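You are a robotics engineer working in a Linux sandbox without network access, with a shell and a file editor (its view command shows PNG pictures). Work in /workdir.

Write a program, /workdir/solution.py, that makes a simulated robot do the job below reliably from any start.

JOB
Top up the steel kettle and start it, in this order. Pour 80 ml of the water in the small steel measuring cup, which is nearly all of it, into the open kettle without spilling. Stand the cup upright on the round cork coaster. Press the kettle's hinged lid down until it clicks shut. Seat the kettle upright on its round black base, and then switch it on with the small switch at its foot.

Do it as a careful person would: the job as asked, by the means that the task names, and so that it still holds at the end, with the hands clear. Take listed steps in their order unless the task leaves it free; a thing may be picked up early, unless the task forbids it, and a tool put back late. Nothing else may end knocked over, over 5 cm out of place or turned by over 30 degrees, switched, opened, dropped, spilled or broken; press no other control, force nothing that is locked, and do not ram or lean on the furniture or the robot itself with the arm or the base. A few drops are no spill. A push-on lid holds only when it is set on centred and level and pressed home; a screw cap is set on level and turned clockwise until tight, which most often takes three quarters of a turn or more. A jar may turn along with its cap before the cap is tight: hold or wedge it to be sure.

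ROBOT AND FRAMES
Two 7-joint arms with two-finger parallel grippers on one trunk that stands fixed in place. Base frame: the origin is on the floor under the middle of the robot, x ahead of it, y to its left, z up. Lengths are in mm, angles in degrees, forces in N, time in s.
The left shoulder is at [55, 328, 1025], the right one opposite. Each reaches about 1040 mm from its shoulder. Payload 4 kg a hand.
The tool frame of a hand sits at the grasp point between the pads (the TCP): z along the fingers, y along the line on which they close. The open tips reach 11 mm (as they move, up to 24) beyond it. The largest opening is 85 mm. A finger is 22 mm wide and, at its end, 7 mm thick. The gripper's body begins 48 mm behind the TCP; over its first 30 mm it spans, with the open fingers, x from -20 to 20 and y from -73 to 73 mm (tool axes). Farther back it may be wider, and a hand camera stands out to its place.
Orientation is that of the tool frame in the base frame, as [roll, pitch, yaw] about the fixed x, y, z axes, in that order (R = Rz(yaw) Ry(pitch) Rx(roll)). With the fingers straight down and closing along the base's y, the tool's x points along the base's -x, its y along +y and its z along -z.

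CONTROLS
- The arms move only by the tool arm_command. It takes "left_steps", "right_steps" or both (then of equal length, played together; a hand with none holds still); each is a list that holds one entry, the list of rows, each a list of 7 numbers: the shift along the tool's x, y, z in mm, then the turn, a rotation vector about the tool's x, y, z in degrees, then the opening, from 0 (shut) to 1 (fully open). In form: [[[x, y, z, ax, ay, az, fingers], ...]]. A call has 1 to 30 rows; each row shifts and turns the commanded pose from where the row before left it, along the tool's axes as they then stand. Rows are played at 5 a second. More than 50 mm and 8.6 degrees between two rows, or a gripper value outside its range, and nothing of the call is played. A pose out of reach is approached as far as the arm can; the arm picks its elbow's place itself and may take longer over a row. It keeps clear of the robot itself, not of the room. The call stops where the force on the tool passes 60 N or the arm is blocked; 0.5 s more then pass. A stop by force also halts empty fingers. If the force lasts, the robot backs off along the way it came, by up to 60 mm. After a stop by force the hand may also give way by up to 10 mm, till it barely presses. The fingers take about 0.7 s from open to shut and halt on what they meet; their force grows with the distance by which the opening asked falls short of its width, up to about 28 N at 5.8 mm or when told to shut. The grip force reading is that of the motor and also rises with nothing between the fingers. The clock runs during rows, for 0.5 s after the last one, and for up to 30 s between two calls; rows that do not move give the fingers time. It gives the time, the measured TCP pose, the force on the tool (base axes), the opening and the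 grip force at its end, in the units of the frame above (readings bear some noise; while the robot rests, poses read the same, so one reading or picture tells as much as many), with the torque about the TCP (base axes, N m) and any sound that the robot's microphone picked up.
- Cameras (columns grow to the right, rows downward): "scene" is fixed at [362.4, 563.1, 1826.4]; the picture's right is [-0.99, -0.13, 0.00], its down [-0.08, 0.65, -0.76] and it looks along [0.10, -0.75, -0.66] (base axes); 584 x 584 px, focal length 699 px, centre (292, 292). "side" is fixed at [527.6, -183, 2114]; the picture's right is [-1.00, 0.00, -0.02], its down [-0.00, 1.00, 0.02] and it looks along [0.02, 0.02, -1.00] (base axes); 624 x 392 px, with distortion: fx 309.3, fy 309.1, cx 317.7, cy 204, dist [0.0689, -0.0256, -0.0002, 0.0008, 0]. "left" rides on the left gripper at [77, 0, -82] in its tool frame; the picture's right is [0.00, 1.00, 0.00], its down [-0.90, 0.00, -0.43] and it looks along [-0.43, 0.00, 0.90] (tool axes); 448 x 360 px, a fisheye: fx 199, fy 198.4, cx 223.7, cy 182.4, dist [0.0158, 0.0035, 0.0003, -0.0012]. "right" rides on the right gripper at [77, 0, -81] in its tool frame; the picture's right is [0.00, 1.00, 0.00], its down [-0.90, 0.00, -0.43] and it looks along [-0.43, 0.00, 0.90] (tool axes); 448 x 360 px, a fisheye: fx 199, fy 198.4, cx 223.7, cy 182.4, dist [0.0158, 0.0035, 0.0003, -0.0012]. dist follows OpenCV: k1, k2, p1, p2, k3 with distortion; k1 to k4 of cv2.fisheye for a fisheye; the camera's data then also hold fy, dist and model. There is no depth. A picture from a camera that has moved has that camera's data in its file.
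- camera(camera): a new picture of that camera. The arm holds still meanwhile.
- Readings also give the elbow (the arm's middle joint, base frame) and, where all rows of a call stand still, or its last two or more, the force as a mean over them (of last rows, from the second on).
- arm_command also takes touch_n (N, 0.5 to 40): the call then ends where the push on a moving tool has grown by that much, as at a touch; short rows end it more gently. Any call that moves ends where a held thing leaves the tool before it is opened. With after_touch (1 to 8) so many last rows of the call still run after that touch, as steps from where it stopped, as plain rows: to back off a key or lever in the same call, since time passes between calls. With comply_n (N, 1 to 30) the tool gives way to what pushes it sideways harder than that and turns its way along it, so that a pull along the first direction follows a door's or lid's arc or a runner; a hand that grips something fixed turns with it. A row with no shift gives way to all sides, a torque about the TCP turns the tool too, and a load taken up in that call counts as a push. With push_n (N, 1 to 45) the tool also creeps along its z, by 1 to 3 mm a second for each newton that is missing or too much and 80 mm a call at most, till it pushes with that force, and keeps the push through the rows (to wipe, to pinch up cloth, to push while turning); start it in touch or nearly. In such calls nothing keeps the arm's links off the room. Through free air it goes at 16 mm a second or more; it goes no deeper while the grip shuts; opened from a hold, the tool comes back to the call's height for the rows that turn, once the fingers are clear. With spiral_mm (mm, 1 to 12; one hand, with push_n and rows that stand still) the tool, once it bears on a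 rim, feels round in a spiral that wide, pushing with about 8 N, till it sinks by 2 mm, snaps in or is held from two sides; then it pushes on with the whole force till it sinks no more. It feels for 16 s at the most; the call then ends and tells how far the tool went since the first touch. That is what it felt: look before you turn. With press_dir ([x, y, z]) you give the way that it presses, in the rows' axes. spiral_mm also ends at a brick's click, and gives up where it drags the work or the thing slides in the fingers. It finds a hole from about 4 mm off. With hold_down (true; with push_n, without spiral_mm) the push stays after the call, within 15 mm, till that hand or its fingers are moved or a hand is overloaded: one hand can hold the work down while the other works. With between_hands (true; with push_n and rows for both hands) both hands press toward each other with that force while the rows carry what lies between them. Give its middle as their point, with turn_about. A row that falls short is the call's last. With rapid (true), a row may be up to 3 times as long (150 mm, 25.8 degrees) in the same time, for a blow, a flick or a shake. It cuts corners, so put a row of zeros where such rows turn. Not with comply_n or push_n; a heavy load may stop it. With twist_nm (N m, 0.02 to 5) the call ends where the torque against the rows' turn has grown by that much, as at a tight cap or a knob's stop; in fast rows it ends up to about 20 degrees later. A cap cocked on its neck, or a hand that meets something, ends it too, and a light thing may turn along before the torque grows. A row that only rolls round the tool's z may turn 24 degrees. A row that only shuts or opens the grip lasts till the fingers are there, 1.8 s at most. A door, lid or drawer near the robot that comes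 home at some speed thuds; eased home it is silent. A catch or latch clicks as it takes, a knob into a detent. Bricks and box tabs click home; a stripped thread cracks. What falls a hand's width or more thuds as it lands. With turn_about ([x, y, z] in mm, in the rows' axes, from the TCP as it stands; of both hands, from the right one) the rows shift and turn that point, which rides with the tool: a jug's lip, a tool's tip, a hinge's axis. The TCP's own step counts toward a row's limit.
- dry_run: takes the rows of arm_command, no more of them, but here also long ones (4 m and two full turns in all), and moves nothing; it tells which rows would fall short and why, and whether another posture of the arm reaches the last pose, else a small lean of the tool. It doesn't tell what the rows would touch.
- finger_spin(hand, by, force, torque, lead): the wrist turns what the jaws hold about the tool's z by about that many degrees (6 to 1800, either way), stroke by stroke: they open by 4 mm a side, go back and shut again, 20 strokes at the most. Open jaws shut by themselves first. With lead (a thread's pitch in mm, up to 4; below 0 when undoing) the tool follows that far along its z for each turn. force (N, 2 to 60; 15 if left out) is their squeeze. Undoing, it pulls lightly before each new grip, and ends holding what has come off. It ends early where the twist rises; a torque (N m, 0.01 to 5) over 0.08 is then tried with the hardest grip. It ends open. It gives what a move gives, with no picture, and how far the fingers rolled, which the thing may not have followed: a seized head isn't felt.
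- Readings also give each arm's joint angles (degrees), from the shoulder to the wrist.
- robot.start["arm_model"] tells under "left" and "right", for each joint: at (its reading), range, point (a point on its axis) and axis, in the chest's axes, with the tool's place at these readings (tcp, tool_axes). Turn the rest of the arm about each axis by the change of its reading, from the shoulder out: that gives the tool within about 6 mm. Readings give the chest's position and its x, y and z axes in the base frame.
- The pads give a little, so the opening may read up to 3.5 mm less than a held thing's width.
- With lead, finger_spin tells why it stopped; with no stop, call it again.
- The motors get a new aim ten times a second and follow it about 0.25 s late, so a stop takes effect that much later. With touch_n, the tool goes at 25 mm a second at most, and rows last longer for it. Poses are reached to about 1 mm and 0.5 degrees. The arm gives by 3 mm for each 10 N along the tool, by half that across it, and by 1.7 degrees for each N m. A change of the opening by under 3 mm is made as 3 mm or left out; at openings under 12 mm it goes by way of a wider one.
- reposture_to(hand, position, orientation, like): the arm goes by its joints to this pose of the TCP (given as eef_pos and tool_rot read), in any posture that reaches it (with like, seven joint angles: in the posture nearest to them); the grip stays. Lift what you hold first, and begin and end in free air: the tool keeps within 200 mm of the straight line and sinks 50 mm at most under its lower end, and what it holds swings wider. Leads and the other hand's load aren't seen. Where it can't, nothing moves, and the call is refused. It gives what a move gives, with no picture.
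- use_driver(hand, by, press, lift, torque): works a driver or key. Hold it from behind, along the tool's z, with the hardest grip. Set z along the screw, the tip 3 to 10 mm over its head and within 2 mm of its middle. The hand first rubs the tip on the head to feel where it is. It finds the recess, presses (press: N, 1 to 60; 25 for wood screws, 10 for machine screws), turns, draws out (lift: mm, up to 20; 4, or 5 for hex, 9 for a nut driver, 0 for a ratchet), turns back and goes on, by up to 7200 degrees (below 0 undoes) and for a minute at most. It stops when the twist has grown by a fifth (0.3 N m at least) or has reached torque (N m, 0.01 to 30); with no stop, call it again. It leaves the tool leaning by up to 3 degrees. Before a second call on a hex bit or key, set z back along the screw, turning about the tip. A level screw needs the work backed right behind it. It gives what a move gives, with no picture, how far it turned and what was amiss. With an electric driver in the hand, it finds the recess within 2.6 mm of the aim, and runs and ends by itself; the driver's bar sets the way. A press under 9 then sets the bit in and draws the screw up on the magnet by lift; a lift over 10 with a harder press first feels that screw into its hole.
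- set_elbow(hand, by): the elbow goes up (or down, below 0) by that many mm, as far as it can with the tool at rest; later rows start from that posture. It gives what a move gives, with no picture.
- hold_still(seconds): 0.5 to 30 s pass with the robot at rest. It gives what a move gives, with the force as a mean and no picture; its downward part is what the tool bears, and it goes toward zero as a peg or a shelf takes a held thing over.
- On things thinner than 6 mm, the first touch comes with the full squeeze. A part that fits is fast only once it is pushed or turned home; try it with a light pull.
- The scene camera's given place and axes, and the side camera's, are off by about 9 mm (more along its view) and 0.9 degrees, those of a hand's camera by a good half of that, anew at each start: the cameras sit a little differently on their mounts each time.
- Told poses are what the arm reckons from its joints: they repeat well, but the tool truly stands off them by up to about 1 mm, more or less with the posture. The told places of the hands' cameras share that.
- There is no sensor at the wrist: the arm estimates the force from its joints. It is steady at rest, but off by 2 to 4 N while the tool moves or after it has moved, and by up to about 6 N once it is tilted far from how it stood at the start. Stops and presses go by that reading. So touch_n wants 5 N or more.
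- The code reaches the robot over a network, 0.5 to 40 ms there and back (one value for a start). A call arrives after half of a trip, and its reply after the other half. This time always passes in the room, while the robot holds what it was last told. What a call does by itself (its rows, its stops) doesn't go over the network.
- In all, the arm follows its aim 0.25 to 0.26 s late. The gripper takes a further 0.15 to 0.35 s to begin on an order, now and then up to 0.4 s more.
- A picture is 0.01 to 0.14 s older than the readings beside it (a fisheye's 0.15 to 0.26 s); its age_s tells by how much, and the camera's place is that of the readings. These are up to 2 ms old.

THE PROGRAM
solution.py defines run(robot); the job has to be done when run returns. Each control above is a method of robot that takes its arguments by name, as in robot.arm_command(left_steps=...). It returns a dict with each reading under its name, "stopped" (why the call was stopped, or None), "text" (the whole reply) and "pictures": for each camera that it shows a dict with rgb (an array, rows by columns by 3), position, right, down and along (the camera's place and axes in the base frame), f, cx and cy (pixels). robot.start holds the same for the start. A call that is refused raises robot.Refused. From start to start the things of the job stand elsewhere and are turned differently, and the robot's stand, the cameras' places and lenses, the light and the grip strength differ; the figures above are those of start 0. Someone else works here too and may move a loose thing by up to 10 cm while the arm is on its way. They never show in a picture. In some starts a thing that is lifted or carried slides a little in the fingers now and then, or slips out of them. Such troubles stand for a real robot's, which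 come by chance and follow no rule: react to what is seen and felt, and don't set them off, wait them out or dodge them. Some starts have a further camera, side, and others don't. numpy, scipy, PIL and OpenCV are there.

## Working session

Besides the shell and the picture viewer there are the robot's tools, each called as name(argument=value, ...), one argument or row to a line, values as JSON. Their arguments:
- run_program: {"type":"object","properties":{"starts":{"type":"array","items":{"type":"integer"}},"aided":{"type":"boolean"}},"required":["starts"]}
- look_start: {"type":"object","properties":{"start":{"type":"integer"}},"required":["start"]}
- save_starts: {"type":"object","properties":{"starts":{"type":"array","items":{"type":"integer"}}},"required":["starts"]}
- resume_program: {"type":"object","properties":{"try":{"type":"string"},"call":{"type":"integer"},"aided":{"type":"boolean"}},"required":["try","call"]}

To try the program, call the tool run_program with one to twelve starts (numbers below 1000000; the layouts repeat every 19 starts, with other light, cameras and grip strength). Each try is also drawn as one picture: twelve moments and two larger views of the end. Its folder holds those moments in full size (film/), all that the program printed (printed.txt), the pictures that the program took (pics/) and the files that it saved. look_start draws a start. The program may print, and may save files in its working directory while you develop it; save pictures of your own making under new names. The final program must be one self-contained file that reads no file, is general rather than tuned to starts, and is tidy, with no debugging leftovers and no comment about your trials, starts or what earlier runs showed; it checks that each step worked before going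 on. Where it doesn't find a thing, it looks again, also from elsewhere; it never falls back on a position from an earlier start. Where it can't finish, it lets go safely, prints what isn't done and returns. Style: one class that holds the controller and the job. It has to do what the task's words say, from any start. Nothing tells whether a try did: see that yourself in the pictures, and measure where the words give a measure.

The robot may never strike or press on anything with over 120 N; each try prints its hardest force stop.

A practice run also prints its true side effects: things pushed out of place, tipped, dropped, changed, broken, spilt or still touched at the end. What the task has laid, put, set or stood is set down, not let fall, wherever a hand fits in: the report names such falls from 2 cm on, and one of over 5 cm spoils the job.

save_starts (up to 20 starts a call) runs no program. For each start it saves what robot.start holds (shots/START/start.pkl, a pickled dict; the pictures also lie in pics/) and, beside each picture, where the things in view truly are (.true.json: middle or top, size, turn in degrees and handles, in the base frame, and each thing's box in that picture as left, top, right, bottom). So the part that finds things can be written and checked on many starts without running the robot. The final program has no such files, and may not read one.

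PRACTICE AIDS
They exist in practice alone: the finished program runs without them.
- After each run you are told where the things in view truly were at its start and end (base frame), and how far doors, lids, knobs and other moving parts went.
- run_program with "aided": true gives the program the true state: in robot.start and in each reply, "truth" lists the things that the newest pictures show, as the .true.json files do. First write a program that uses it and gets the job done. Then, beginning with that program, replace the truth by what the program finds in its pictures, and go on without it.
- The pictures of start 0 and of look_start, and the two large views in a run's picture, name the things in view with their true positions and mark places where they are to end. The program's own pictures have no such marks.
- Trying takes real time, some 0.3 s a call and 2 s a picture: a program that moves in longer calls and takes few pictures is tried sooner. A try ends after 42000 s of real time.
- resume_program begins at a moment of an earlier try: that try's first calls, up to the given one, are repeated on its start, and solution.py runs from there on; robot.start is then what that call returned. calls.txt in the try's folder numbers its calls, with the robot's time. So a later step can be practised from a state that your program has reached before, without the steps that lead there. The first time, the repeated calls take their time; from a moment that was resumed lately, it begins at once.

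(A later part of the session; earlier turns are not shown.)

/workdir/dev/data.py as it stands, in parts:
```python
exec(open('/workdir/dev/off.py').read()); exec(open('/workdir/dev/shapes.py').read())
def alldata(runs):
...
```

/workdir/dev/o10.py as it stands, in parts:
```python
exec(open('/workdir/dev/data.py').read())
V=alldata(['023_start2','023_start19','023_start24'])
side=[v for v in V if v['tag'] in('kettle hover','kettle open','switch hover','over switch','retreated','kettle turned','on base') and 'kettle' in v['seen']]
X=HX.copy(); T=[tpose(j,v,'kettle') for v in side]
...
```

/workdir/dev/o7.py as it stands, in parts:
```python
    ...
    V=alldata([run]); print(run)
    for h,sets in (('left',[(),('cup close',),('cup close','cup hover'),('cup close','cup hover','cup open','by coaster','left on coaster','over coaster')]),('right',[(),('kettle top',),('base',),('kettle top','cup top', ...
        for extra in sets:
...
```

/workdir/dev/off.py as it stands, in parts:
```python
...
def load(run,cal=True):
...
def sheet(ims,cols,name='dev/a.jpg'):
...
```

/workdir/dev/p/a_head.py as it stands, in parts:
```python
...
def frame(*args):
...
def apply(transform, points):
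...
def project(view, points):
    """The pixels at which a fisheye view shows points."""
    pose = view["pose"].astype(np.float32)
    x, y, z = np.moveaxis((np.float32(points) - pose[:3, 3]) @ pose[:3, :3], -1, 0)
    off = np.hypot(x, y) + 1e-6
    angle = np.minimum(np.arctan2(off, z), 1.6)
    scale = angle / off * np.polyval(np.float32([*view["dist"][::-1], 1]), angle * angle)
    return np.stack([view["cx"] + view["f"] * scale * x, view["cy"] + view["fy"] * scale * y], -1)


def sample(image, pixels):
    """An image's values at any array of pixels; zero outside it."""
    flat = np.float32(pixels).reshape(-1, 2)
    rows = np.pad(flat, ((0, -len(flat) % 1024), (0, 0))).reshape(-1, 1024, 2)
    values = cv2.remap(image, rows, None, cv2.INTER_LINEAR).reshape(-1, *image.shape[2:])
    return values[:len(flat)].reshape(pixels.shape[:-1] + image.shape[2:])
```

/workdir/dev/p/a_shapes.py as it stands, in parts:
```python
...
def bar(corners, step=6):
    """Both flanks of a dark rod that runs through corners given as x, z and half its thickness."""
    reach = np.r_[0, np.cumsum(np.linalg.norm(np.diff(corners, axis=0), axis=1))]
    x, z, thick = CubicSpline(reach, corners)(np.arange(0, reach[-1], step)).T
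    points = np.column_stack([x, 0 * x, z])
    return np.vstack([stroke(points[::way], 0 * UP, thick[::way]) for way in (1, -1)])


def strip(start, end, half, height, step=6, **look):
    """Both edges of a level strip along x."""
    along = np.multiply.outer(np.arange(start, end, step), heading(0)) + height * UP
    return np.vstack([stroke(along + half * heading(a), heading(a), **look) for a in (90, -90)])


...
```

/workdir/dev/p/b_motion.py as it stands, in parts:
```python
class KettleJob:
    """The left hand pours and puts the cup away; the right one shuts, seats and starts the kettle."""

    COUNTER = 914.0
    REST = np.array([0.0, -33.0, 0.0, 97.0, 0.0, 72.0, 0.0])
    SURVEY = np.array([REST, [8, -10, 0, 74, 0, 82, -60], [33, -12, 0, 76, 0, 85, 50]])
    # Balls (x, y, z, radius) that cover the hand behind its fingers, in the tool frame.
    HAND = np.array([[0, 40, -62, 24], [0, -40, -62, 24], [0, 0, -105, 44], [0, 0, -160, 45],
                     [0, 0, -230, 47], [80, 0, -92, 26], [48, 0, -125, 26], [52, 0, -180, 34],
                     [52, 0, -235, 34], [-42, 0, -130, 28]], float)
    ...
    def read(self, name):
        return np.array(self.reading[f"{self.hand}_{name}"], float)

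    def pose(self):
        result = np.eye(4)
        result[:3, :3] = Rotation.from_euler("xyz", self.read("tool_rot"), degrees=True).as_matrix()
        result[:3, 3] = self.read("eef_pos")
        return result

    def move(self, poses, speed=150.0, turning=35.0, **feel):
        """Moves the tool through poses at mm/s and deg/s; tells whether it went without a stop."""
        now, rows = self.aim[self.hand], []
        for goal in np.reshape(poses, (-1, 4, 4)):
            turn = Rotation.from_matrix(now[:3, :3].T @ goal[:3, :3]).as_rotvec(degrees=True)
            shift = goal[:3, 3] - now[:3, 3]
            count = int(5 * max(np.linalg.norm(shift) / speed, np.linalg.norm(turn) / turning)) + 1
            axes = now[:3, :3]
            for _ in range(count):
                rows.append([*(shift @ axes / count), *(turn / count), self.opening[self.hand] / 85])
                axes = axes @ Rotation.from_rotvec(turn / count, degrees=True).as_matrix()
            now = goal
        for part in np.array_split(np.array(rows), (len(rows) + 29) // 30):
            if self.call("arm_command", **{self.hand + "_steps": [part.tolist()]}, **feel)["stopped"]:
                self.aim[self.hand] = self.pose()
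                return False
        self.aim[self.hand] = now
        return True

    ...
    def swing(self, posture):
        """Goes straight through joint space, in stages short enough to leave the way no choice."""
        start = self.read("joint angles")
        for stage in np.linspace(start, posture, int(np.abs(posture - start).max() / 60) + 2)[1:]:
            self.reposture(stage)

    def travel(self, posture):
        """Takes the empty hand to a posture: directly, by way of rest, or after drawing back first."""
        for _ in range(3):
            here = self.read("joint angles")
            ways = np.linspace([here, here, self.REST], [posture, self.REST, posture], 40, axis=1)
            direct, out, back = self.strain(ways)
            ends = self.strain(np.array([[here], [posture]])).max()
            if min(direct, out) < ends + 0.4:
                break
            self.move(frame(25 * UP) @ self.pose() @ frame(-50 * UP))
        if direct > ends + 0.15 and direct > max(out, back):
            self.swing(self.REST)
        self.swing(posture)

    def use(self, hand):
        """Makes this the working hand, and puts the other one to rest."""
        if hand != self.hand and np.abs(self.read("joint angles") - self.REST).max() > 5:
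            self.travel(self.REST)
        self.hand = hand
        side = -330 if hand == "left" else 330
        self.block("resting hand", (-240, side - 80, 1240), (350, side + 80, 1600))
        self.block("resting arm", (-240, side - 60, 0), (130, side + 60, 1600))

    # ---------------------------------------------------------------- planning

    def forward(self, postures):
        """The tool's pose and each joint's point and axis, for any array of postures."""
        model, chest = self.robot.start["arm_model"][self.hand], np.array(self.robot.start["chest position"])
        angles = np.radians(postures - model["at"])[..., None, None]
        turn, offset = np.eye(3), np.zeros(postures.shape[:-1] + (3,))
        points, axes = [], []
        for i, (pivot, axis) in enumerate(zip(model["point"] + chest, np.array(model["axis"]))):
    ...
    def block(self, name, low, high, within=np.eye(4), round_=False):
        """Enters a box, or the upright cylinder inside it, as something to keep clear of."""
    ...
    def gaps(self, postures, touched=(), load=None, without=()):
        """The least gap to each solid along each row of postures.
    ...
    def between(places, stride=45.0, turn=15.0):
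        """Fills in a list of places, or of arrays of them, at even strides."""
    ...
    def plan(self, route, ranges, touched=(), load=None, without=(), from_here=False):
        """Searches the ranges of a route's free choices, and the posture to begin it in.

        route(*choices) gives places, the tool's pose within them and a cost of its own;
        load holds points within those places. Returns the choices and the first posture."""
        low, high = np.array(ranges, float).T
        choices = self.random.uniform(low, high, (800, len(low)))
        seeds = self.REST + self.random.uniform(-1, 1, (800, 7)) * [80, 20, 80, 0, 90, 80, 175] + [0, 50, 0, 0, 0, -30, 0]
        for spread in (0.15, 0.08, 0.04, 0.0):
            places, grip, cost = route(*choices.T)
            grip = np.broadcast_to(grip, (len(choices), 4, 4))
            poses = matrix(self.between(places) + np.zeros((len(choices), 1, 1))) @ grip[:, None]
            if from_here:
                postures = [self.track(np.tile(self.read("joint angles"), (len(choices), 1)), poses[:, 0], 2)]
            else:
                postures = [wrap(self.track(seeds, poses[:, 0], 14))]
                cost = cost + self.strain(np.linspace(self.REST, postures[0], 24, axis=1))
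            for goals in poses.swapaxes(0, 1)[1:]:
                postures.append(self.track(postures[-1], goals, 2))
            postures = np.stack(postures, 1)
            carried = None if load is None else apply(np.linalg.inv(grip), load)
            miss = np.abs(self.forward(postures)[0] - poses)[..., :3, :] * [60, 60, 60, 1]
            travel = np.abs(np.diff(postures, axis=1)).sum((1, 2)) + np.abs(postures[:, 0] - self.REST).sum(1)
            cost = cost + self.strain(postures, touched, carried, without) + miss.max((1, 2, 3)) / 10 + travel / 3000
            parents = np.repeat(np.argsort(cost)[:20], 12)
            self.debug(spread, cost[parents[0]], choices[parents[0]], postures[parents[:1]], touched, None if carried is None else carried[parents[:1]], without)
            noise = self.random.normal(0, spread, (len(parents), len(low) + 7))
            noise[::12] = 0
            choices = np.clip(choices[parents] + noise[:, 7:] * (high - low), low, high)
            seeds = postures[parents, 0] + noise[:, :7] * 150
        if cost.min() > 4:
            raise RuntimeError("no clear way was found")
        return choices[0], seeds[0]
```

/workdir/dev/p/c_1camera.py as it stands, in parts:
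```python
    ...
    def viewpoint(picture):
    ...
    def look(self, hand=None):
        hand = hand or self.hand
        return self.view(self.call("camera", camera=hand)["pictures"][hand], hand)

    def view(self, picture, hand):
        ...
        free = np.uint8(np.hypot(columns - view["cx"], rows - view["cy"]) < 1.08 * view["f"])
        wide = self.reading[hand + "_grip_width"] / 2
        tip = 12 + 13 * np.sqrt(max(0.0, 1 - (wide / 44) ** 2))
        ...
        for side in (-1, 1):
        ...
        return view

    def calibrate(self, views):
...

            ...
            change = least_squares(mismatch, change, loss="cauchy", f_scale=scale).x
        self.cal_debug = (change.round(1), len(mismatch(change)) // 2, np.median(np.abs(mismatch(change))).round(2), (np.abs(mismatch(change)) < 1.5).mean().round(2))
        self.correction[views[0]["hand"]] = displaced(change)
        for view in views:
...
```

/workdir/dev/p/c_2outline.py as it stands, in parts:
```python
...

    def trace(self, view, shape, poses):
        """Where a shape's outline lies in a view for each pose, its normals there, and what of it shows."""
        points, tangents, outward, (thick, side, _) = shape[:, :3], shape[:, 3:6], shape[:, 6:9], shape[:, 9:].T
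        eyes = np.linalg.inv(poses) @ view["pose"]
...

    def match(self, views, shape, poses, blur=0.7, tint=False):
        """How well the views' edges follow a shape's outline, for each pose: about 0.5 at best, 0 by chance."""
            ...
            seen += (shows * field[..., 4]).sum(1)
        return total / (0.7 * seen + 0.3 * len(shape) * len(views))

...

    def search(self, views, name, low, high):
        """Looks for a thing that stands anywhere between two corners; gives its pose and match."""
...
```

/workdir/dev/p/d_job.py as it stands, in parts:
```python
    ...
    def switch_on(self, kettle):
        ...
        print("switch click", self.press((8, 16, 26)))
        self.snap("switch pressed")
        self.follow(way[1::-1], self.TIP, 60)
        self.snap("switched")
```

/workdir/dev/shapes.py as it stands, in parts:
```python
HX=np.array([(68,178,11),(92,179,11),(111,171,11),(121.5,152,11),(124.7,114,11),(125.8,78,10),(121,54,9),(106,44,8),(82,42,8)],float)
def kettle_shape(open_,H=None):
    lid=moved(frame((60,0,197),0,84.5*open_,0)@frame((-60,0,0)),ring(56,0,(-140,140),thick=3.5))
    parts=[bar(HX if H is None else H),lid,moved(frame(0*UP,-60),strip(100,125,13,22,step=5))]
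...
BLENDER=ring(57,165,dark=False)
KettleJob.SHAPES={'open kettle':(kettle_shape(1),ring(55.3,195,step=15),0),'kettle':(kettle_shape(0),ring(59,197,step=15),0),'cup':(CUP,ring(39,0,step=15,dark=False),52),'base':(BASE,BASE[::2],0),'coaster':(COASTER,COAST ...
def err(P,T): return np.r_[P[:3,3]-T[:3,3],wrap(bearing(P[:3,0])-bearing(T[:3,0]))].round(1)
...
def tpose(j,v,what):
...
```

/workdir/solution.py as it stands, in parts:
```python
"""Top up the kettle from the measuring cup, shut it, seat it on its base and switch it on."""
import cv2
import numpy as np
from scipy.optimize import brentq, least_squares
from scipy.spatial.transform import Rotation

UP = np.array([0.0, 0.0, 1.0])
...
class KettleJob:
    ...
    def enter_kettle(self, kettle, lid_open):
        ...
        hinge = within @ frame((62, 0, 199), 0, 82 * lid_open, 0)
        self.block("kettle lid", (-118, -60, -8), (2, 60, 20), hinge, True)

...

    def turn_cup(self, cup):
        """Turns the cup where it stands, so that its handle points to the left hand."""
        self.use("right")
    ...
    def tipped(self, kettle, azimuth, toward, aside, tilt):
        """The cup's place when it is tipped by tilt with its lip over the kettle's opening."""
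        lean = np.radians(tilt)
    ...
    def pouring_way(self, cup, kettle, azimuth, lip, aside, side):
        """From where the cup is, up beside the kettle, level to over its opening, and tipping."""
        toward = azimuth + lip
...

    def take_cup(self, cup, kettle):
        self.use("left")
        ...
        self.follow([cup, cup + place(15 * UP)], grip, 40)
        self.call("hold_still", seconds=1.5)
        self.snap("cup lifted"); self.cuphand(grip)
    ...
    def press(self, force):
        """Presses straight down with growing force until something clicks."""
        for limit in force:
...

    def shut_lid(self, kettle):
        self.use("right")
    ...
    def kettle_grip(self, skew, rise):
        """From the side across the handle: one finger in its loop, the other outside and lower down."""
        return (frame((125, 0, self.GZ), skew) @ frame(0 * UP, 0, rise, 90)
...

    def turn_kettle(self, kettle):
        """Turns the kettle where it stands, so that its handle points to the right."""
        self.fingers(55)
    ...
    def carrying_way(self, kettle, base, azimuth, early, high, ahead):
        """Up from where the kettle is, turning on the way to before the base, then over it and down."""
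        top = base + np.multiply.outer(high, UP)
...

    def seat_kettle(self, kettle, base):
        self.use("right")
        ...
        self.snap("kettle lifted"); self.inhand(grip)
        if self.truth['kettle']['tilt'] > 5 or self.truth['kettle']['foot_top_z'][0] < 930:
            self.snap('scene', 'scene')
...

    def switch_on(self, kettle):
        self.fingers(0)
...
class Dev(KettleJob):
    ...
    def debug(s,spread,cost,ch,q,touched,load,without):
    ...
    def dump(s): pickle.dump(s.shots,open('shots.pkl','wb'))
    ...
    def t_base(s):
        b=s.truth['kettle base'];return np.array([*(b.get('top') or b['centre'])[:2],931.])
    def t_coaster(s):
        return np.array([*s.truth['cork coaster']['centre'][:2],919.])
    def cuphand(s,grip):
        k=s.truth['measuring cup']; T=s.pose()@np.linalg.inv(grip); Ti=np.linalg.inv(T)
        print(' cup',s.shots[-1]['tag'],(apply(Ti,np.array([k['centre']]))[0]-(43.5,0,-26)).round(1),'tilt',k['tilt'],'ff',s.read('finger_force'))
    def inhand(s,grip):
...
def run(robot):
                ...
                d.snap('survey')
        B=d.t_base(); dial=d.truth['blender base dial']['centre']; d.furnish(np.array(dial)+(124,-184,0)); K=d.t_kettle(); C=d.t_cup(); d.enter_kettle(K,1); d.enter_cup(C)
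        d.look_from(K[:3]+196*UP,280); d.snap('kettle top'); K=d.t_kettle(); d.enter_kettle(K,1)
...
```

View /workdir/dev/a.jpg

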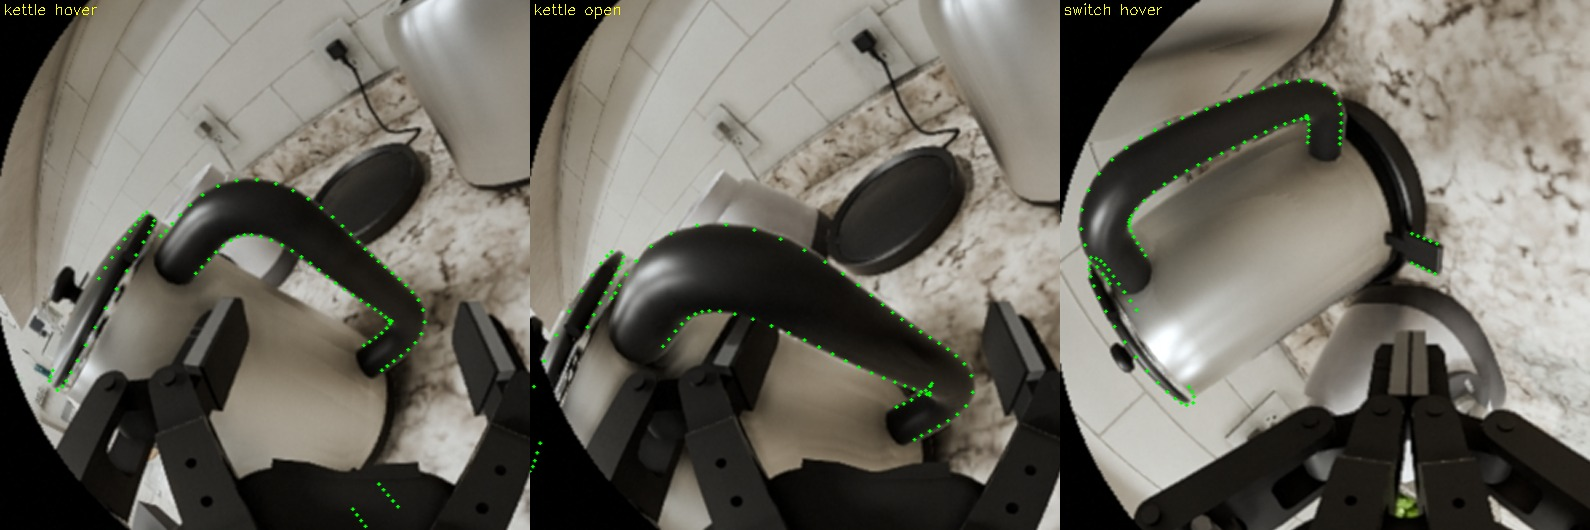

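```bash
cd /workdir; grep -h "STOP\|heard\|click\|in hand" runs/020*/printed.txt runs/023*/printed.txt | cut -c1-170 | head -50; python - <<'EOF'
s=open('dev/shapes.py').read()
a=s.index("HX=");b=s.index("def kettle_shape")
s=s[:a]+"HX=np.array([(68,177.5,12),(92,177.7,11.5),(111.5,172,11.3),(122,152,11.2),(124,114,10.7),(126.4,78,10.3),(121,55.5,10),(106,45.5,10),(82,39,10.5)],float)\n"+s[b:]
s=s.replace("thick=3.5","thick=3.3")
open('dev/shapes.py','w').write(s)
EOF
cat > dev/o11.py <<'EOF'
exec(open('/workdir/dev/data.py').read())
V=alldata(['023_start2','023_start19','023_start24']); ims=[]
S=pickle.load(open('runs/023_start24/shots.pkl','rb')); print([s['read']['text'] for s in S if s['tag']=='switch pressed'])
for tag in ('kettle shut','kturn hover','kettle turned','kettle hover','kettle open','retreated','seated','switch hover'):
    o=[]
    for v in V:
        if v['tag']==tag:
            T=tpose(j,v,'kettle'); P,s=j.fit([v],kettle_shape(0),T@frame((2,-2,0),1),(5,5,1.5,0,0,2.5))
            o.append('%s (%.2f)'%(err(np.linalg.inv(T)@P,np.eye(4)),s))
    print('%-15s'%(tag),' | '.join(o))
for v in V:
    if v['tag'] in('switch hover','switched','seated','end'):
        T=tpose(j,v,'kettle')@frame(0*UP,-60); g=np.stack(np.meshgrid(np.arange(85,140,0.25),np.arange(-25,25,0.25),[20]),-1)[:,:,0]
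        im=sample(v['rgb'],project(v,apply(T,g.reshape(-1,3)).reshape(g.shape))); f=im.astype(float); b=(f[...,2]-f[...,0]); print(v['run'],v['tag'],b.max(),np.median(b),np.unravel_index(b.argmax(),b.shape),f.reshape(-1,3)[b.argmax()])
        im=im[...,::-1].copy(); cv2.putText(im,v['tag'],(3,14),0,0.5,(0,255,255),1); ims.append(im)
sheet(ims,4)
EOF
python dev/o11.py; tail -5 runs/023_start24/calls.txt; grep -n -i "click" runs/023_start24/calls.txt | cut -c1-250
```

```text
  STOP arm_command stopped in row 17 (right hand): the force on the tool changed by as much as was asked; the commanded pose now lies on the row's line, as far along as t
   heard: click
lid click True
    in hand kettle open centre [ 0.9  0.3 -0.1] dyaw -0.4 tilt 0 foot 914.0 w 79.9 ff 0.1 handtilt 0.2
    in hand kettle grip centre [-1.4  0.7  1.8] dyaw -0.2 tilt 0 foot 914.0 w 48.2 ff 15.5 handtilt 1.2
    in hand kettle lifted centre [-0.7  1.   0.9] dyaw -0.2 tilt 0 foot 939.0 w 49.0 ff 19.2 handtilt 0.4
    in hand kettle front centre [-0.1 -0.7 -1.5] dyaw -1.1 tilt 1 foot 973.0 w 49.3 ff 19.7 handtilt 0.4
    in hand over base centre [-0.5 -0.9 -2.1] dyaw -1.0 tilt 0 foot 962.0 w 49.3 ff 19.8 handtilt 0.2
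  STOP arm_command stopped in row 22 (right hand): the force on the tool changed by as much as was asked; the commanded pose now lies on the row's line, as far along as t
    in hand on base centre [ 0.9 -1.6 -2.2] dyaw 0.0 tilt 1 foot 929.0 w 49.3 ff 19.8 handtilt 0.7
    in hand released centre [-0.9 -1.7  1.7] dyaw -1.0 tilt 0 foot 930.0 w 79.6 ff 0.0 handtilt 0.3
  STOP arm_command stopped in row 19 (right hand): the force on the tool changed by as much as was asked; the commanded pose now lies on the row's line, as far along as t
   heard: click
switch click True
  STOP arm_command stopped in row 17 (right hand): the force on the tool changed by as much as was asked; the commanded pose now lies on the row's line, as far along as t
   heard: click
lid click True
    in hand kettle open centre [-0.   0.  -0.1] dyaw -0.1 tilt 0 foot 914.0 w 80.5 ff 0.0 handtilt 0.2
    in hand kettle grip centre [1.6 1.1 1.3] dyaw 0.8 tilt 0 foot 914.0 w 48.3 ff 17.3 handtilt 1.0
    in hand kettle lifted centre [ 1.4 -5.8  1.2] dyaw 4.0 tilt 2 foot 936.0 w 48.6 ff 17.3 handtilt 0.7
    in hand kettle front centre [ 1.2 -0.7  1. ] dyaw 1.7 tilt 2 foot 974.0 w 48.6 ff 17.7 handtilt 1.9
    in hand over base centre [ 0.9 -3.9  0.2] dyaw 2.6 tilt 2 foot 963.0 w 48.6 ff 17.6 handtilt 0.4
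  STOP arm_command stopped in row 23 (right hand): the force on the tool changed by as much as was asked; the commanded pose now lies on the row's line, as far along as t
    in hand on base centre [ 1.4 -3.2 -0.1] dyaw 2.3 tilt 2 foot 928.0 w 48.6 ff 18.3 handtilt 0.8
    in hand released centre [ 0.3 -1.   4.9] dyaw 1.4 tilt 0 foot 930.0 w 80.5 ff 0.1 handtilt 0.4
  STOP arm_command stopped in row 19 (right hand): the force on the tool changed by as much as was asked; the commanded pose now lies on the row's line, as far along as t
   heard: click
switch click True
lid click True
    in hand kettle lifted centre [ 1.6 -1.4  0.2] dyaw 0.5 tilt 1 foot 938.0 w 48.2 ff 19.2 handtilt 0.2
    in hand over base centre [ 1.1 -1.4  0.2] dyaw 0.8 tilt 1 foot 963.0 w 48.2 ff 19.7 handtilt 0.4
switch click True
lid click True
    in hand kettle lifted centre [ 1.  -4.6  2.8] dyaw 2.9 tilt 3 foot 935.0 w 46.2 ff 24.2 handtilt 0.1
    in hand over base centre [ 1.1 -4.   3.7] dyaw 2.3 tilt 3 foot 963.0 w 46.2 ff 23.8 handtilt 0.3
switch click True
lid click True
    in hand kettle lifted centre [1.6 0.1 1.3] dyaw 0.9 tilt 1 foot 939.0 w 48.1 ff 17.8 handtilt 0.5
    in hand over base centre [1.3 0.3 1.2] dyaw 0.3 tilt 1 foot 966.0 w 48.3 ff 19.5 handtilt 0.2
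switch click True
  STOP arm_command stopped in row 20 (left hand): the arm was blocked (upper arm on something outside); the commanded pose is now the measured one
  STOP arm_command stopped in row 2 (left hand): the arm was blocked (upper arm on something outside); the commanded pose is now the measured one
['taken']
kettle shut     [ 3.8  1.8 -0.9 -0.2] (0.46) | [ 0.7  0.5  1.  -0.1] (0.54) | [ 1.9  0.4  0.1 -0.3] (0.49)
kturn hover     [2.3 1.9 0.5 5.2] (0.39) | [-0.1  1.8  1.9  4.4] (0.34) | [2.4 1.3 0.5 4.1] (0.31)
kettle turned   [-0.4 -2.4 -0.2 -0.1] (0.49) | [ 1.5 -0.8  0.9  0.5] (0.46) | [-0.4 -1.2 -0.8  0.5] (0.48)
kettle hover    [ 1.6 -1.8 -0.2 -1.6] (0.59) | [ 2.5 -2.3  2.1 -0.5] (0.56) | [-0.  -1.5 -1.9 -0.2] (0.53)
kettle open     [ 0.7 -7.  -0.4  1. ] (0.51) | [ 3.1 -5.   0.8  1. ] (0.42) | [ 1.3 -5.1  0.7  1.7] (0.53)
retreated       [ 0.8 -3.2 -0.8  1.5] (0.30) | [-0.9 -1.6  0.2  1.8] (0.37) | [-2.7 -1.   0.6  1. ] (0.37)
seated          [ 3.  -0.8 -1.7  0.6] (0.52) | [-0.6  0.4  0.4  0.8] (0.56) | [ 0.7  0.3 -1.5 -0.3] (0.58)
switch hover    [ 2.9 -5.5 -0.5  0.4] (0.49) | [ 1.4 -3.2  1.9  0.7] (0.46) | [ 0.5 -2.9  1.1 -0.7] (0.50)
023_start2 seated -4.0 -27.0 (np.int64(48), np.int64(6)) [4. 0. 0.]
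023_start2 switch hover -1.0 -17.0 (np.int64(127), np.int64(34)) [1. 2. 0.]
023_start2 switched 21.0 -9.0 (np.int64(137), np.int64(124)) [60. 67. 81.]
023_start2 end 1.0 -15.0 (np.int64(130), np.int64(39)) [40. 40. 41.]
023_start19 seated -6.0 -29.0 (np.int64(149), np.int64(0)) [13.  8.  7.]
023_start19 switch hover -1.0 -19.0 (np.int64(144), np.int64(35)) [4. 4. 3.]
023_start19 switched 23.0 -11.0 (np.int64(90), np.int64(88)) [42. 49. 65.]
023_start19 end 0.0 -10.0 (np.int64(74), np.int64(85)) [50. 46. 50.]
023_start24 seated 0.0 -9.0 (np.int64(136), np.int64(10)) [0. 0. 0.]
023_start24 switch hover -1.0 -9.0 (np.int64(0), np.int64(0)) [2. 2. 1.]
023_start24 switched 34.0 -2.0 (np.int64(75), np.int64(91)) [55. 71. 89.]
023_start24 end 10.0 -5.0 (np.int64(94), np.int64(106)) [206. 212. 216.]
144 285.7 s arm_command
145 285.7 s camera
146 288.6 s reposture_to
147 291.4 s reposture_to
148 291.4 s camera
```

View /workdir/dev/a.jpg

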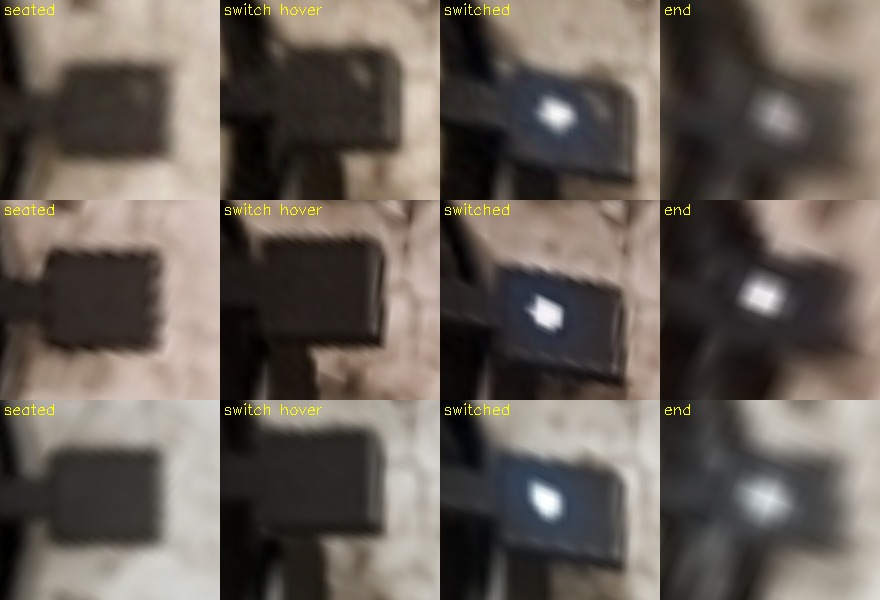

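```bash
cd /workdir; mkdir -p dev/q; cat > dev/q/1_head.py <<'EOF'
"""Top up the kettle from the measuring cup, shut it, seat it on its base and switch it on.

Lengths are in mm and angles in degrees. A place is six numbers: a point, the azimuth of a thing's
handle, a tilt and the heading of that tilt. A pose is a 4 x 4 transform.
"""
from contextlib import suppress
from itertools import combinations

import cv2
import numpy as np
from numpy.linalg import inv, norm
from scipy.interpolate import CubicSpline
from scipy.optimize import least_squares
from scipy.spatial.transform import Rotation

UP = np.array([0.0, 0.0, 1.0])
DOWN = np.diag([1.0, -1.0, -1.0, 1.0])  # turns an upright frame into a hand that points down


def heading(degrees):
    angle = np.radians(degrees)
    return np.stack([np.cos(angle), np.sin(angle), np.zeros_like(angle)], -1)


def wrap(degrees):
    return (degrees + 180.0) % 360.0 - 180.0


def place(point, azimuth=0.0, tilt=0.0, toward=0.0):
    point = np.asarray(point, float)
    parts = np.broadcast_arrays(point[..., 0], point[..., 1], point[..., 2], azimuth, tilt, toward)
    return np.stack(parts, -1)


def upright(pose):
    """The place of a pose, without its tilt."""
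    return place(pose[:3, 3], np.degrees(np.arctan2(pose[1, 0], pose[0, 0])) % 360)


def matrix(places):
    """The poses of any array of places."""
    flat = places.reshape(-1, 6)
    angles = np.column_stack([flat[:, 5], flat[:, 4], flat[:, 3] - flat[:, 5]])
    result = np.tile(np.eye(4), (len(flat), 1, 1))
    result[:, :3, :3] = Rotation.from_euler("ZYZ", angles, degrees=True).as_matrix()
    result[:, :3, 3] = flat[:, :3]
    return result.reshape(places.shape[:-1] + (4, 4))


def frame(*args):
    return matrix(place(*args))


def displaced(changes):
    """The poses that are shifted by three numbers and turned by a rotation vector of three more."""
    result = frame(changes[..., :3])
    result[..., :3, :3] = Rotation.from_rotvec(changes[..., 3:], degrees=True).as_matrix()
    return result


def displacement(pose):
    return np.r_[pose[:3, 3], Rotation.from_matrix(pose[:3, :3]).as_rotvec(degrees=True)]


def beyond(change, noise):
    """A measured change, with as much of it left out as may be mere noise."""
    return change ** 3 / (change ** 2 + np.square(noise))


def apply(pose, points):
    return points @ np.swapaxes(pose[..., :3, :3], -1, -2) + pose[..., None, :3, 3]


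def project(view, points):
    """The pixels at which a fisheye view shows points."""
    pose = view["pose"].astype(np.float32)
    x, y, z = np.moveaxis((np.float32(points) - pose[:3, 3]) @ pose[:3, :3], -1, 0)
    off = np.hypot(x, y) + 1e-6
    angle = np.minimum(np.arctan2(off, z), 1.6)
    scale = angle / off * np.polyval(np.float32([*view["dist"][::-1], 1]), angle * angle)
    return np.stack([view["cx"] + view["f"] * scale * x, view["cy"] + view["fy"] * scale * y], -1)


def sample(image, pixels):
    """An image's values at any array of pixels; zero outside it."""
    flat = np.float32(pixels).reshape(-1, 2)
    rows = np.pad(flat, ((0, -len(flat) % 1024), (0, 0))).reshape(-1, 1024, 2)
    values = cv2.remap(image, rows, None, cv2.INTER_LINEAR).reshape(-1, *image.shape[2:])
    return values[:len(flat)].reshape(pixels.shape[:-1] + image.shape[2:])


def stroke(points, outward, thick=0.0, side=0, dark=True):
    """Samples of an outline, a row each: point, tangent, outward way, half thickness, side, darkness.

    With side 1 a sample shows only from outside, with -1 only from inside. A dark outline is
    darker within than without; any other may be either."""
    columns = [points, np.gradient(points, axis=0), outward, np.reshape(thick, (-1, 1)), [side], [dark]]
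    return np.float32(np.hstack([np.broadcast_to(c, (len(points), np.shape(c)[-1])) for c in columns]))


def ring(radius, height, arc=(0, 360), **look):
    outward = heading(np.arange(arc[0] + 5, arc[1], 10))
    return stroke(radius * outward + height * UP, outward, **look)


def rod(corners):
    """Both flanks of a dark rod that runs through corners given as x, z and half its thickness."""
    reach = np.r_[0, np.cumsum(norm(np.diff(corners, axis=0), axis=1))]
    x, z, thick = CubicSpline(reach, corners)(np.arange(0, reach[-1], 7)).T
    points = np.column_stack([x, 0 * x, z])
    return np.vstack([stroke(points[::way], 0 * UP, thick[::way]) for way in (1, -1)])


def strip(start, end, half, height, **look):
    """Both edges of a level strip along x."""
    along = np.outer(np.arange(start, end, 5), heading(0)) + height * UP
    return np.vstack([stroke(along + half * heading(a), heading(a), **look) for a in (90, -90)])


def moved(pose, outline):
    turned = outline[:, :9].reshape(-1, 3, 3) @ pose[:3, :3].T + np.outer([1, 0, 0], pose[:3, 3])
    return np.float32(np.hstack([turned.reshape(-1, 9), outline[:, 9:]]))


class KettleJob:
    """The left hand pours and puts the cup away; the right one shuts, seats and starts the kettle."""

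    COUNTER = 914.0
    ATTEMPTS = 12
    REST = np.array([0.0, -33.0, 0.0, 97.0, 0.0, 72.0, 0.0])
    SURVEY = np.array([REST, [8, -10, 0, 74, 0, 82, -60], [33, -12, 0, 76, 0, 85, 50]])
    TIP = frame(24 * UP) @ DOWN  # the tool's pose when its shut fingertips are at a place

    # Balls (x, y, z, radius) that cover the hand behind its fingers, in the tool frame.
    HAND = np.array([[0, 40, -62, 24], [0, -40, -62, 24], [0, 0, -105, 44], [0, 0, -160, 45],
                     [0, 0, -230, 47], [80, 0, -92, 26], [48, 0, -125, 26], [52, 0, -180, 34],
                     [52, 0, -235, 34], [-42, 0, -130, 28]], float)

    # A thing's x runs along its handle. The cup's origin is amid its rim, any other under its foot.
    CUP_POINTS = np.array([27 * heading(a) + z * UP for a in range(0, 360, 45) for z in (-12, -40)]
                          + [[95, 0, -2], [115, 0, -2]])
    KETTLE_POINTS = np.array([r * heading(a) + z * UP for a in range(0, 360, 30) for r, z in ((66, 12), (52, 184))]
                             + [113 * heading(-60) + 24 * UP, [127, 0, 70], [122, 0, 155]])
    CUP_RIM = ring(39.7, 0, dark=False)
    LID = ring(56, 197, (-140, 140), thick=3.3)
    RAISED_LID = moved(frame((60, 0, 197), 0, 84.5) @ frame((-60, 0, -197)), LID)
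    MOUTH = np.vstack([ring(55.3, 195, (30, 150)), ring(55.3, 195, (210, 330))])
    FITTINGS = np.vstack([rod([(68, 177.5, 12), (92, 177.7, 11.5), (111.5, 172, 11.3), (122, 152, 11.2),
                               (124, 114, 10.7), (126.4, 78, 10.3), (121, 55.5, 10), (106, 45.5, 10),
                               (82, 39, 10.5)]), moved(frame(0 * UP, -60), strip(100, 125, 13, 22))])
    # For each thing: the round part of its outline, and the other parts.
    OUTLINES = {"cup": [CUP_RIM, strip(48, 120, 8, -2, dark=False)],
                "open kettle": [MOUTH, RAISED_LID, FITTINGS],
                "kettle": [LID, FITTINGS],
                "base": [np.vstack([ring(90, 20, side=-1), ring(89, 0, side=1)])],
                "coaster": [ring(48, 2)],
                "blender": [ring(57, 165, dark=False)]}
    LEAST_MATCH = {"cup": 0.17, "kettle": 0.21, "base": 0.22, "coaster": 0.22, "blender": 0.16}

    def __init__(self, robot):
        self.robot = robot
        self.reading = robot.start
        self.random = np.random.default_rng(0)
        self.opening = {"left": 85.0, "right": 85.0}
        self.aim, self.mount, self.correction = {}, {}, {}
        for self.hand in self.opening:
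            self.aim[self.hand] = self.pose()
            self.mount[self.hand] = inv(self.pose()) @ self.viewpoint(robot.start["pictures"][self.hand])
            self.correction[self.hand] = np.eye(4)
        self.where, self.solids = {}, {}
        self.grip = None  # the tool's pose within the thing that it takes
        self.trail = []  # the tool's poses since it took that thing
        self.lid_open, self.fill = True, None
        self.clicks = self.surveys = self.done = 0

EOF
cat > dev/q/2_motion.py <<'EOF'
    # ---------------------------------------------------------------- controls

    def call(self, control, **arguments):
        self.reading = {**self.reading, **getattr(self.robot, control)(**arguments)}
        self.clicks += self.reading["text"].partition("heard")[2].count("click")
        return self.reading

    def read(self, name):
        return np.array(self.reading[f"{self.hand}_{name}"], float)

    def pose(self):
        result = frame(self.read("eef_pos"))
        result[:3, :3] = Rotation.from_euler("xyz", self.read("tool_rot"), degrees=True).as_matrix()
        return result

    def play(self, poses, speed=150.0, turning=35.0, **feel):
        """Moves the tool through poses at mm/s and deg/s; tells whether it went without a stop."""
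        now, rows = self.aim[self.hand], []
        for goal in np.reshape(poses, (-1, 4, 4)):
            shift, turn = np.split(displacement(inv(now) @ goal), 2)
            count = int(5 * max(norm(shift) / speed, norm(turn) / turning)) + 1
            for _ in range(count):
                rows.append([*(shift / count), *(turn / count), self.opening[self.hand] / 85])
                shift = Rotation.from_rotvec(-turn / count, degrees=True).apply(shift)
            now = goal
            if self.trail:
                self.trail.append(goal)
        for part in np.array_split(np.array(rows), (len(rows) + 29) // 30):
            if self.call("arm_command", **{self.hand + "_steps": [part.tolist()]}, **feel)["stopped"]:
                self.aim[self.hand] = self.pose()
                return False
        self.aim[self.hand] = now
        return True

    def move(self, poses, speed=150.0, turning=35.0, **feel):
        """Moves the tool through poses, to the last of which it has to get."""
        if not self.play(poses, speed, turning, **feel):
            raise RuntimeError(self.reading["stopped"])
        if norm(self.read("eef_pos") - self.aim[self.hand][:3, 3]) > 15:
            self.aim[self.hand] = self.pose()
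            raise RuntimeError("the arm fell short of its goal")

    def shift(self, offset, speed=100.0):
        self.move(frame(offset) @ self.aim[self.hand], speed)

    def lower(self, depth, force):
        """Goes slowly down until the tool, or what it holds, bears on something with that force."""
        self.play(frame(-depth * UP) @ self.aim[self.hand], 9, touch_n=force)

    def follow(self, places, speed=120.0, turning=30.0, **feel):
        """Moves the thing that the tool holds, or is about to take, through places."""
        poses = matrix(self.between(places, speed / 5, turning / 5)) @ self.grip
        self.move(poses, min(speed * 2, 240), min(turning * 2, 42), **feel)

    def fingers(self, opening):
        self.opening[self.hand] = opening
        if not any(self.play(self.aim[self.hand]) for _ in range(3)):
            raise RuntimeError("the fingers were stopped")

    def holding(self):
        return self.read("grip_width") > max(self.opening[self.hand] + 1.5, 10) and self.read("finger_force") > 6

    def take(self, opening):
        self.fingers(opening)
        self.trail = [self.aim[self.hand]]
        if not self.holding():
            raise RuntimeError("the fingers missed the handle")

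    def release(self):
        self.trail = []
        self.fingers(45 if self.opening[self.hand] < 40 else 80)

    def let_go(self):
        """Carries what the hand holds back along its way, sets it down there and draws the hand back."""
        trail, self.trail = np.array(self.trail), []
        if len(trail) and self.holding():
            nearest = np.abs((trail - self.pose())[:, :3] * [100, 100, 100, 1]).sum((1, 2)).argmin()
            self.play([self.aim[self.hand], *trail[nearest:0:-1]], 80, 20)
            self.lower(self.read("eef_pos")[2] - trail[0, 2, 3] + 2, 10)
        if len(trail):
            self.release()
        if self.read("eef_pos")[2] < self.COUNTER + 260:
            self.move(self.aim[self.hand] @ frame(-55 * UP), 60)
            self.shift(60 * UP)

    def reposture(self, posture):
        goal = self.forward(posture)[0]
        angles = Rotation.from_matrix(goal[:3, :3]).as_euler("xyz", degrees=True)
        self.call("reposture_to", hand=self.hand, position=goal[:3, 3].tolist(),
                  orientation=angles.tolist(), like=posture.tolist())
        self.aim[self.hand] = self.pose()
        if self.reading["stopped"]:
            raise RuntimeError(self.reading["stopped"])

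    def swing(self, posture):
        """Goes straight through joint space, in stages short enough to leave the way no choice."""
        start = self.read("joint angles")
        for stage in np.linspace(start, posture, int(np.abs(posture - start).max() / 60) + 2)[1:]:
            self.reposture(stage)

    def travel(self, posture):
        """Takes the empty hand to a posture: directly, by way of rest, or after drawing back first."""
        for _ in range(3):
            here = self.read("joint angles")
            ways = np.linspace([here, here, self.REST], [posture, self.REST, posture], 40, axis=1)
            direct, out, back = self.strain(ways)
            ends = self.strain(np.array([[here], [posture]])).max()
            if min(direct, out) < ends + 0.4:
                break
            self.play(frame(25 * UP) @ self.pose() @ frame(-50 * UP))
        if direct > ends + 0.15 and direct > max(out, back):
            self.swing(self.REST)
        self.swing(posture)

    def rest(self):
        if np.abs(self.read("joint angles") - self.REST).max() > 5:
            self.travel(self.REST)

    def use(self, hand):
        """Makes this the working hand, and puts the other one to rest."""
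        if hand != self.hand:
            self.rest()
        self.hand = hand
        side = -330 if hand == "left" else 330
        self.block("resting hand", (-240, side - 80, 1240), (350, side + 80, 1600))
        self.block("resting arm", (-240, side - 60, 0), (130, side + 60, 1600))

EOF
python - <<'EOF'
s=open('/workdir/dev/p/b_motion.py').read()
s=s[s.index("    # ---------------------------------------------------------------- planning"):]
s=s.replace("np.linalg.inv(","inv(").replace("np.linalg.norm(","norm(")
a=s.index("            self.debug("); b=s.index("            noise = self.random.normal")
s=s[:a]+s[b:]
s=s.replace("""        seeds = self.REST + self.random.uniform(-1, 1, (800, 7)) * [80, 20, 80, 0, 90, 80, 175] + [0, 50, 0, 0, 0, -30, 0]
""","""        seeds = self.random.uniform([-80, -3, -80, 97, -90, -38, -175], [80, 37, 80, 97, 90, 122, 175], (800, 7))
""")
open('/workdir/dev/q/3_plan.py','w').write(s+"\n")
c=open('/workdir/dev/p/c_1camera.py').read().replace("np.linalg.inv(","inv(")
a=c.index("        self.cal_debug"); b=c.index("        self.correction[views[0]")
c=c[:a]+c[b:]
o=open('/workdir/dev/p/c_2outline.py').read().replace("np.linalg.inv(","inv(").replace("shape[:,","outline[:,").replace("views, shape","views, outline").replace("view, shape","view, outline").replace("len(shape)","len(outline)").replace("a shape's outline","an outline")
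o=o[:o.index("    def search(")]
open('/workdir/dev/q/4_sight.py','w').write(c+o)
EOF
cat > dev/q/5_things.py <<'EOF'
    # ---------------------------------------------------------------- finding things

    def parts(self, name):
        return self.OUTLINES["open kettle" if name == "kettle" and self.lid_open else name]

    def search(self, views, name, middle, reach):
        """Looks for a thing within reach of a point: by its round part, then in full. Gives pose and match."""
        outline, tint = np.vstack(self.parts(name)), name == "coaster"
        spots = np.stack(np.meshgrid(*[np.arange(-reach, reach, 2 + reach / 90)] * 2, 0), -1)[:, :, 0] + middle[:3]
        scores = self.match(views, self.parts(name)[0][::2], frame(spots.reshape(-1, 3)), 3, tint)
        scores = scores.reshape(spots.shape[:2])
        peaks = scores >= cv2.dilate(scores, np.ones((5, 5)))
        poses = frame(spots[peaks][np.argsort(-scores[peaks])[:30], None], np.arange(0, 360, 4.0))
        scores = self.match(views, outline, poses.reshape(-1, 4, 4), 3, tint).reshape(len(poses), -1)
        guesses = [poses[i, scores[i].argmax()] for i in np.argsort(-scores.max(1))[:4]]
        if name in self.where:
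            guesses.append(matrix(self.where[name]))
        return max((self.fit(views, outline, guess, (6, 6, 0, 0, 0, 5), tint) for guess in guesses),
                   key=lambda found: found[1])

    def note(self, name, spot):
        """Notes where a thing is, and keeps the arms clear of it."""
        self.where[name], within = spot, matrix(spot)
        if name == "cup":
            self.block("cup", (-39, -39, -52), (39, 39, 0), within, True)
            self.block("cup handle", (39, -9, -4), (126, 9, 0), within)
        elif name == "kettle":
            self.block("kettle foot", (-78, -78, 0), (78, 78, 90), within, True)
            self.block("kettle", (-69, -69, 0), (69, 69, 196), within, True)
            self.block("kettle handle", (60, -12, 25), (139, 12, 192), within)
            hinge = within @ frame((62, 0, 199), 0, 82 * self.lid_open)
            self.block("kettle lid", (-118, -60, -8), (2, 60, 20), hinge, True)
        elif name == "blender":
            (x, y, top), far = spot[:3], 2000.0
            self.block("counter", (x - 404, -far, 0), (far, far, top))
            self.block("left appliances", (x - 109, y - 109, 0), (far, far, top + 170))
            self.block("right appliances", (x - 64, -far, 0), (far, y - 326, top + 200))
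            self.block("far left", (x - 344, y + 600, 0), (far, far, top + 90))
            self.block("corner", (-far, -far, 0), (far, y - 516, top + 375))
            self.block("wall cabinets", (x - 164, -far, top + 630), (far, far, 3000))
            self.block("mast", (-200, -110, 0), (110, 110, 3000))

    def spot(self, views, name):
        """Looks for a thing near its last place in each of the views; gives how far it moved, if seen."""
        before = self.where[name]
        pose, score = max((self.search([view], name, before, 130) for view in views), key=lambda found: found[1])
        if score < self.LEAST_MATCH[name]:
            return None
        self.note(name, upright(pose))
        return norm(pose[:2, 3] - before[:2])

    def survey(self):
        """Looks over the counter from three sides with each hand, and from new sides each time."""
        views = []
        for hand in ("left", "right"):
            self.use(hand)
            self.rest()
            for posture in self.SURVEY:
                other = self.random.uniform(-1, 1, 7) * [15, 0, 0, 0, 0, 0, 30] * bool(self.surveys)
                self.swing(posture + other)
                views.append(self.look())
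            self.calibrate(views[-3:])
        self.surveys += 1
        for name in ("kettle", "cup", "coaster", "base", "blender"):
            height = self.where[name][2] if name in self.where else self.COUNTER + 52 * (name == "cup")
            middle, reach = np.array([600.0, -80.0, height]), 520
            if name == "blender":
                middle, reach = self.where["base"][:3] + [-26, 201, 0], 70
            pose, score = self.search(views, name, middle, reach)
            if score > 0.8 * self.LEAST_MATCH[name]:
                self.note(name, upright(pose))
            elif name not in self.where:
                raise RuntimeError(f"the {name} is not in sight")

    def locate(self, name):
        """Looks at a thing from close by. Follows it if it has been moved, and searches anew if it is gone."""
        for attempt in range(4):
            hand, here = self.hand, self.where[name]
            height, distance, tilt, toward = {"cup": (0, 170, (0, 15), (0, 360)),
                                              "base": (17, 330, (10, 25), (120, 240)),
                                              "kettle": (196, 270, (15, 40), here[3] + np.array([-50, 20]))}[name]
            grip = frame(distance * UP, -90) @ DOWN @ inv(self.mount[hand])
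            self.travel(self.plan(lambda *angles: ([place(here[:3] + height * UP, *angles)], grip, 0),
                                  [(-120, 120) if name == "cup" else (-70, 70), tilt, toward])[1])
            change = self.spot([self.look()], name)
            if change is not None and change < 35:
                return self.where[name]
            if change is None and attempt:
                self.survey()
                self.use(hand)
        raise RuntimeError(f"the {name} is not in sight")

    def watch(self, name):
        """Looks for a thing with both hands' cameras as they stand; gives how far it has moved."""
        change = self.spot([self.look("left"), self.look("right")], name)
        if change is None:
            raise RuntimeError(f"the {name} is not where it was")
        return change

    def confirm(self, name):
        """Makes sure, with the hand close to a thing, that it is still there. Gives its place and the view."""
        view, before = self.look(), matrix(self.where[name])
        pose, score = self.fit([view], np.vstack(self.parts(name)), before, (5, 5, 0, 0, 0, 2.5))
        change = displacement(inv(before) @ pose)
        if score < self.LEAST_MATCH[name] or norm(change) > 15:
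            self.spot([view], name)
            raise RuntimeError(f"the {name} has been moved")
        self.note(name, upright(before @ displaced(beyond(change, 7))))
        return self.where[name], view

    def held(self):
        return upright(self.aim[self.hand] @ inv(self.grip))

    def check_grip(self, name):
        """Sees how the held thing now sits in the fingers, and allows for it from here on. Gives the view."""
        view, spread = self.look(), (5, 2, 4, 1, 6, 1.5) if name == "cup" else (3, 4, 4, 3, 3, 4)
        pivot = frame(self.grip[:3, 3])
        expected = self.pose() @ inv(self.grip) @ pivot
        pose, score = self.fit([view], moved(inv(pivot), np.vstack(self.parts(name))), expected, spread)
        if score < self.LEAST_MATCH[name] or not self.holding():
            raise RuntimeError(f"the {name} has slipped")
        slide = displaced(beyond(displacement(inv(expected) @ pose), (6, 6, 5, 4, 3, 4)))
        self.grip = pivot @ inv(slide) @ inv(pivot) @ self.grip
        return view

    def water(self, view, cup):
        """The millilitres in the upright cup, by the height at which its far wall turns blue."""
        pose, _ = self.fit([view], self.CUP_RIM, matrix(cup), (4, 4, 3, 0, 0, 0))
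        depths = np.arange(6, 40, 0.25)[:, None, None]
        wall = heading(np.linspace(140, 220, 60)) * (38 - depths / 6.5) - depths * UP
        red, green, blue = sample(np.float32(view["rgb"]), project(view, apply(pose, wall))).T
        tint = ((blue + green - 2 * red) / (red + green + blue + 1)).mean(0)
        rise = np.gradient(cv2.GaussianBlur(tint[:, None], None, 3)[:, 0])
        return 90 + 3.7 * (24.3 - depths.flat[rise.argmax()]) if rise.max() > 0.002 else 0.0

    def lid_is_up(self, views):
        kettle = matrix(self.where["kettle"])[None]
        return max(self.match([view], self.RAISED_LID, kettle, 1.5)[0] for view in views) > 0.15

    def lamp_is_lit(self):
        """Tells whether there is a bright dot amid the switch's dark pad."""
        view, kettle = self.look(), self.where["kettle"]
        dots = np.stack(np.meshgrid(np.arange(98, 128), np.arange(-14, 15), 18), -1).reshape(-1, 1, 3)
        points = dots + np.vstack([0 * UP, 8 * heading(np.arange(0, 360, 30))])
        shade = sample(np.float32(view["rgb"][..., 2]), project(view, apply(frame(kettle[:3], kettle[3] - 60), points)))
        return (shade[:, 0] - shade[:, 1:].max(1)).max() > 70

EOF
cat > dev/q/6_job.py <<'EOF'
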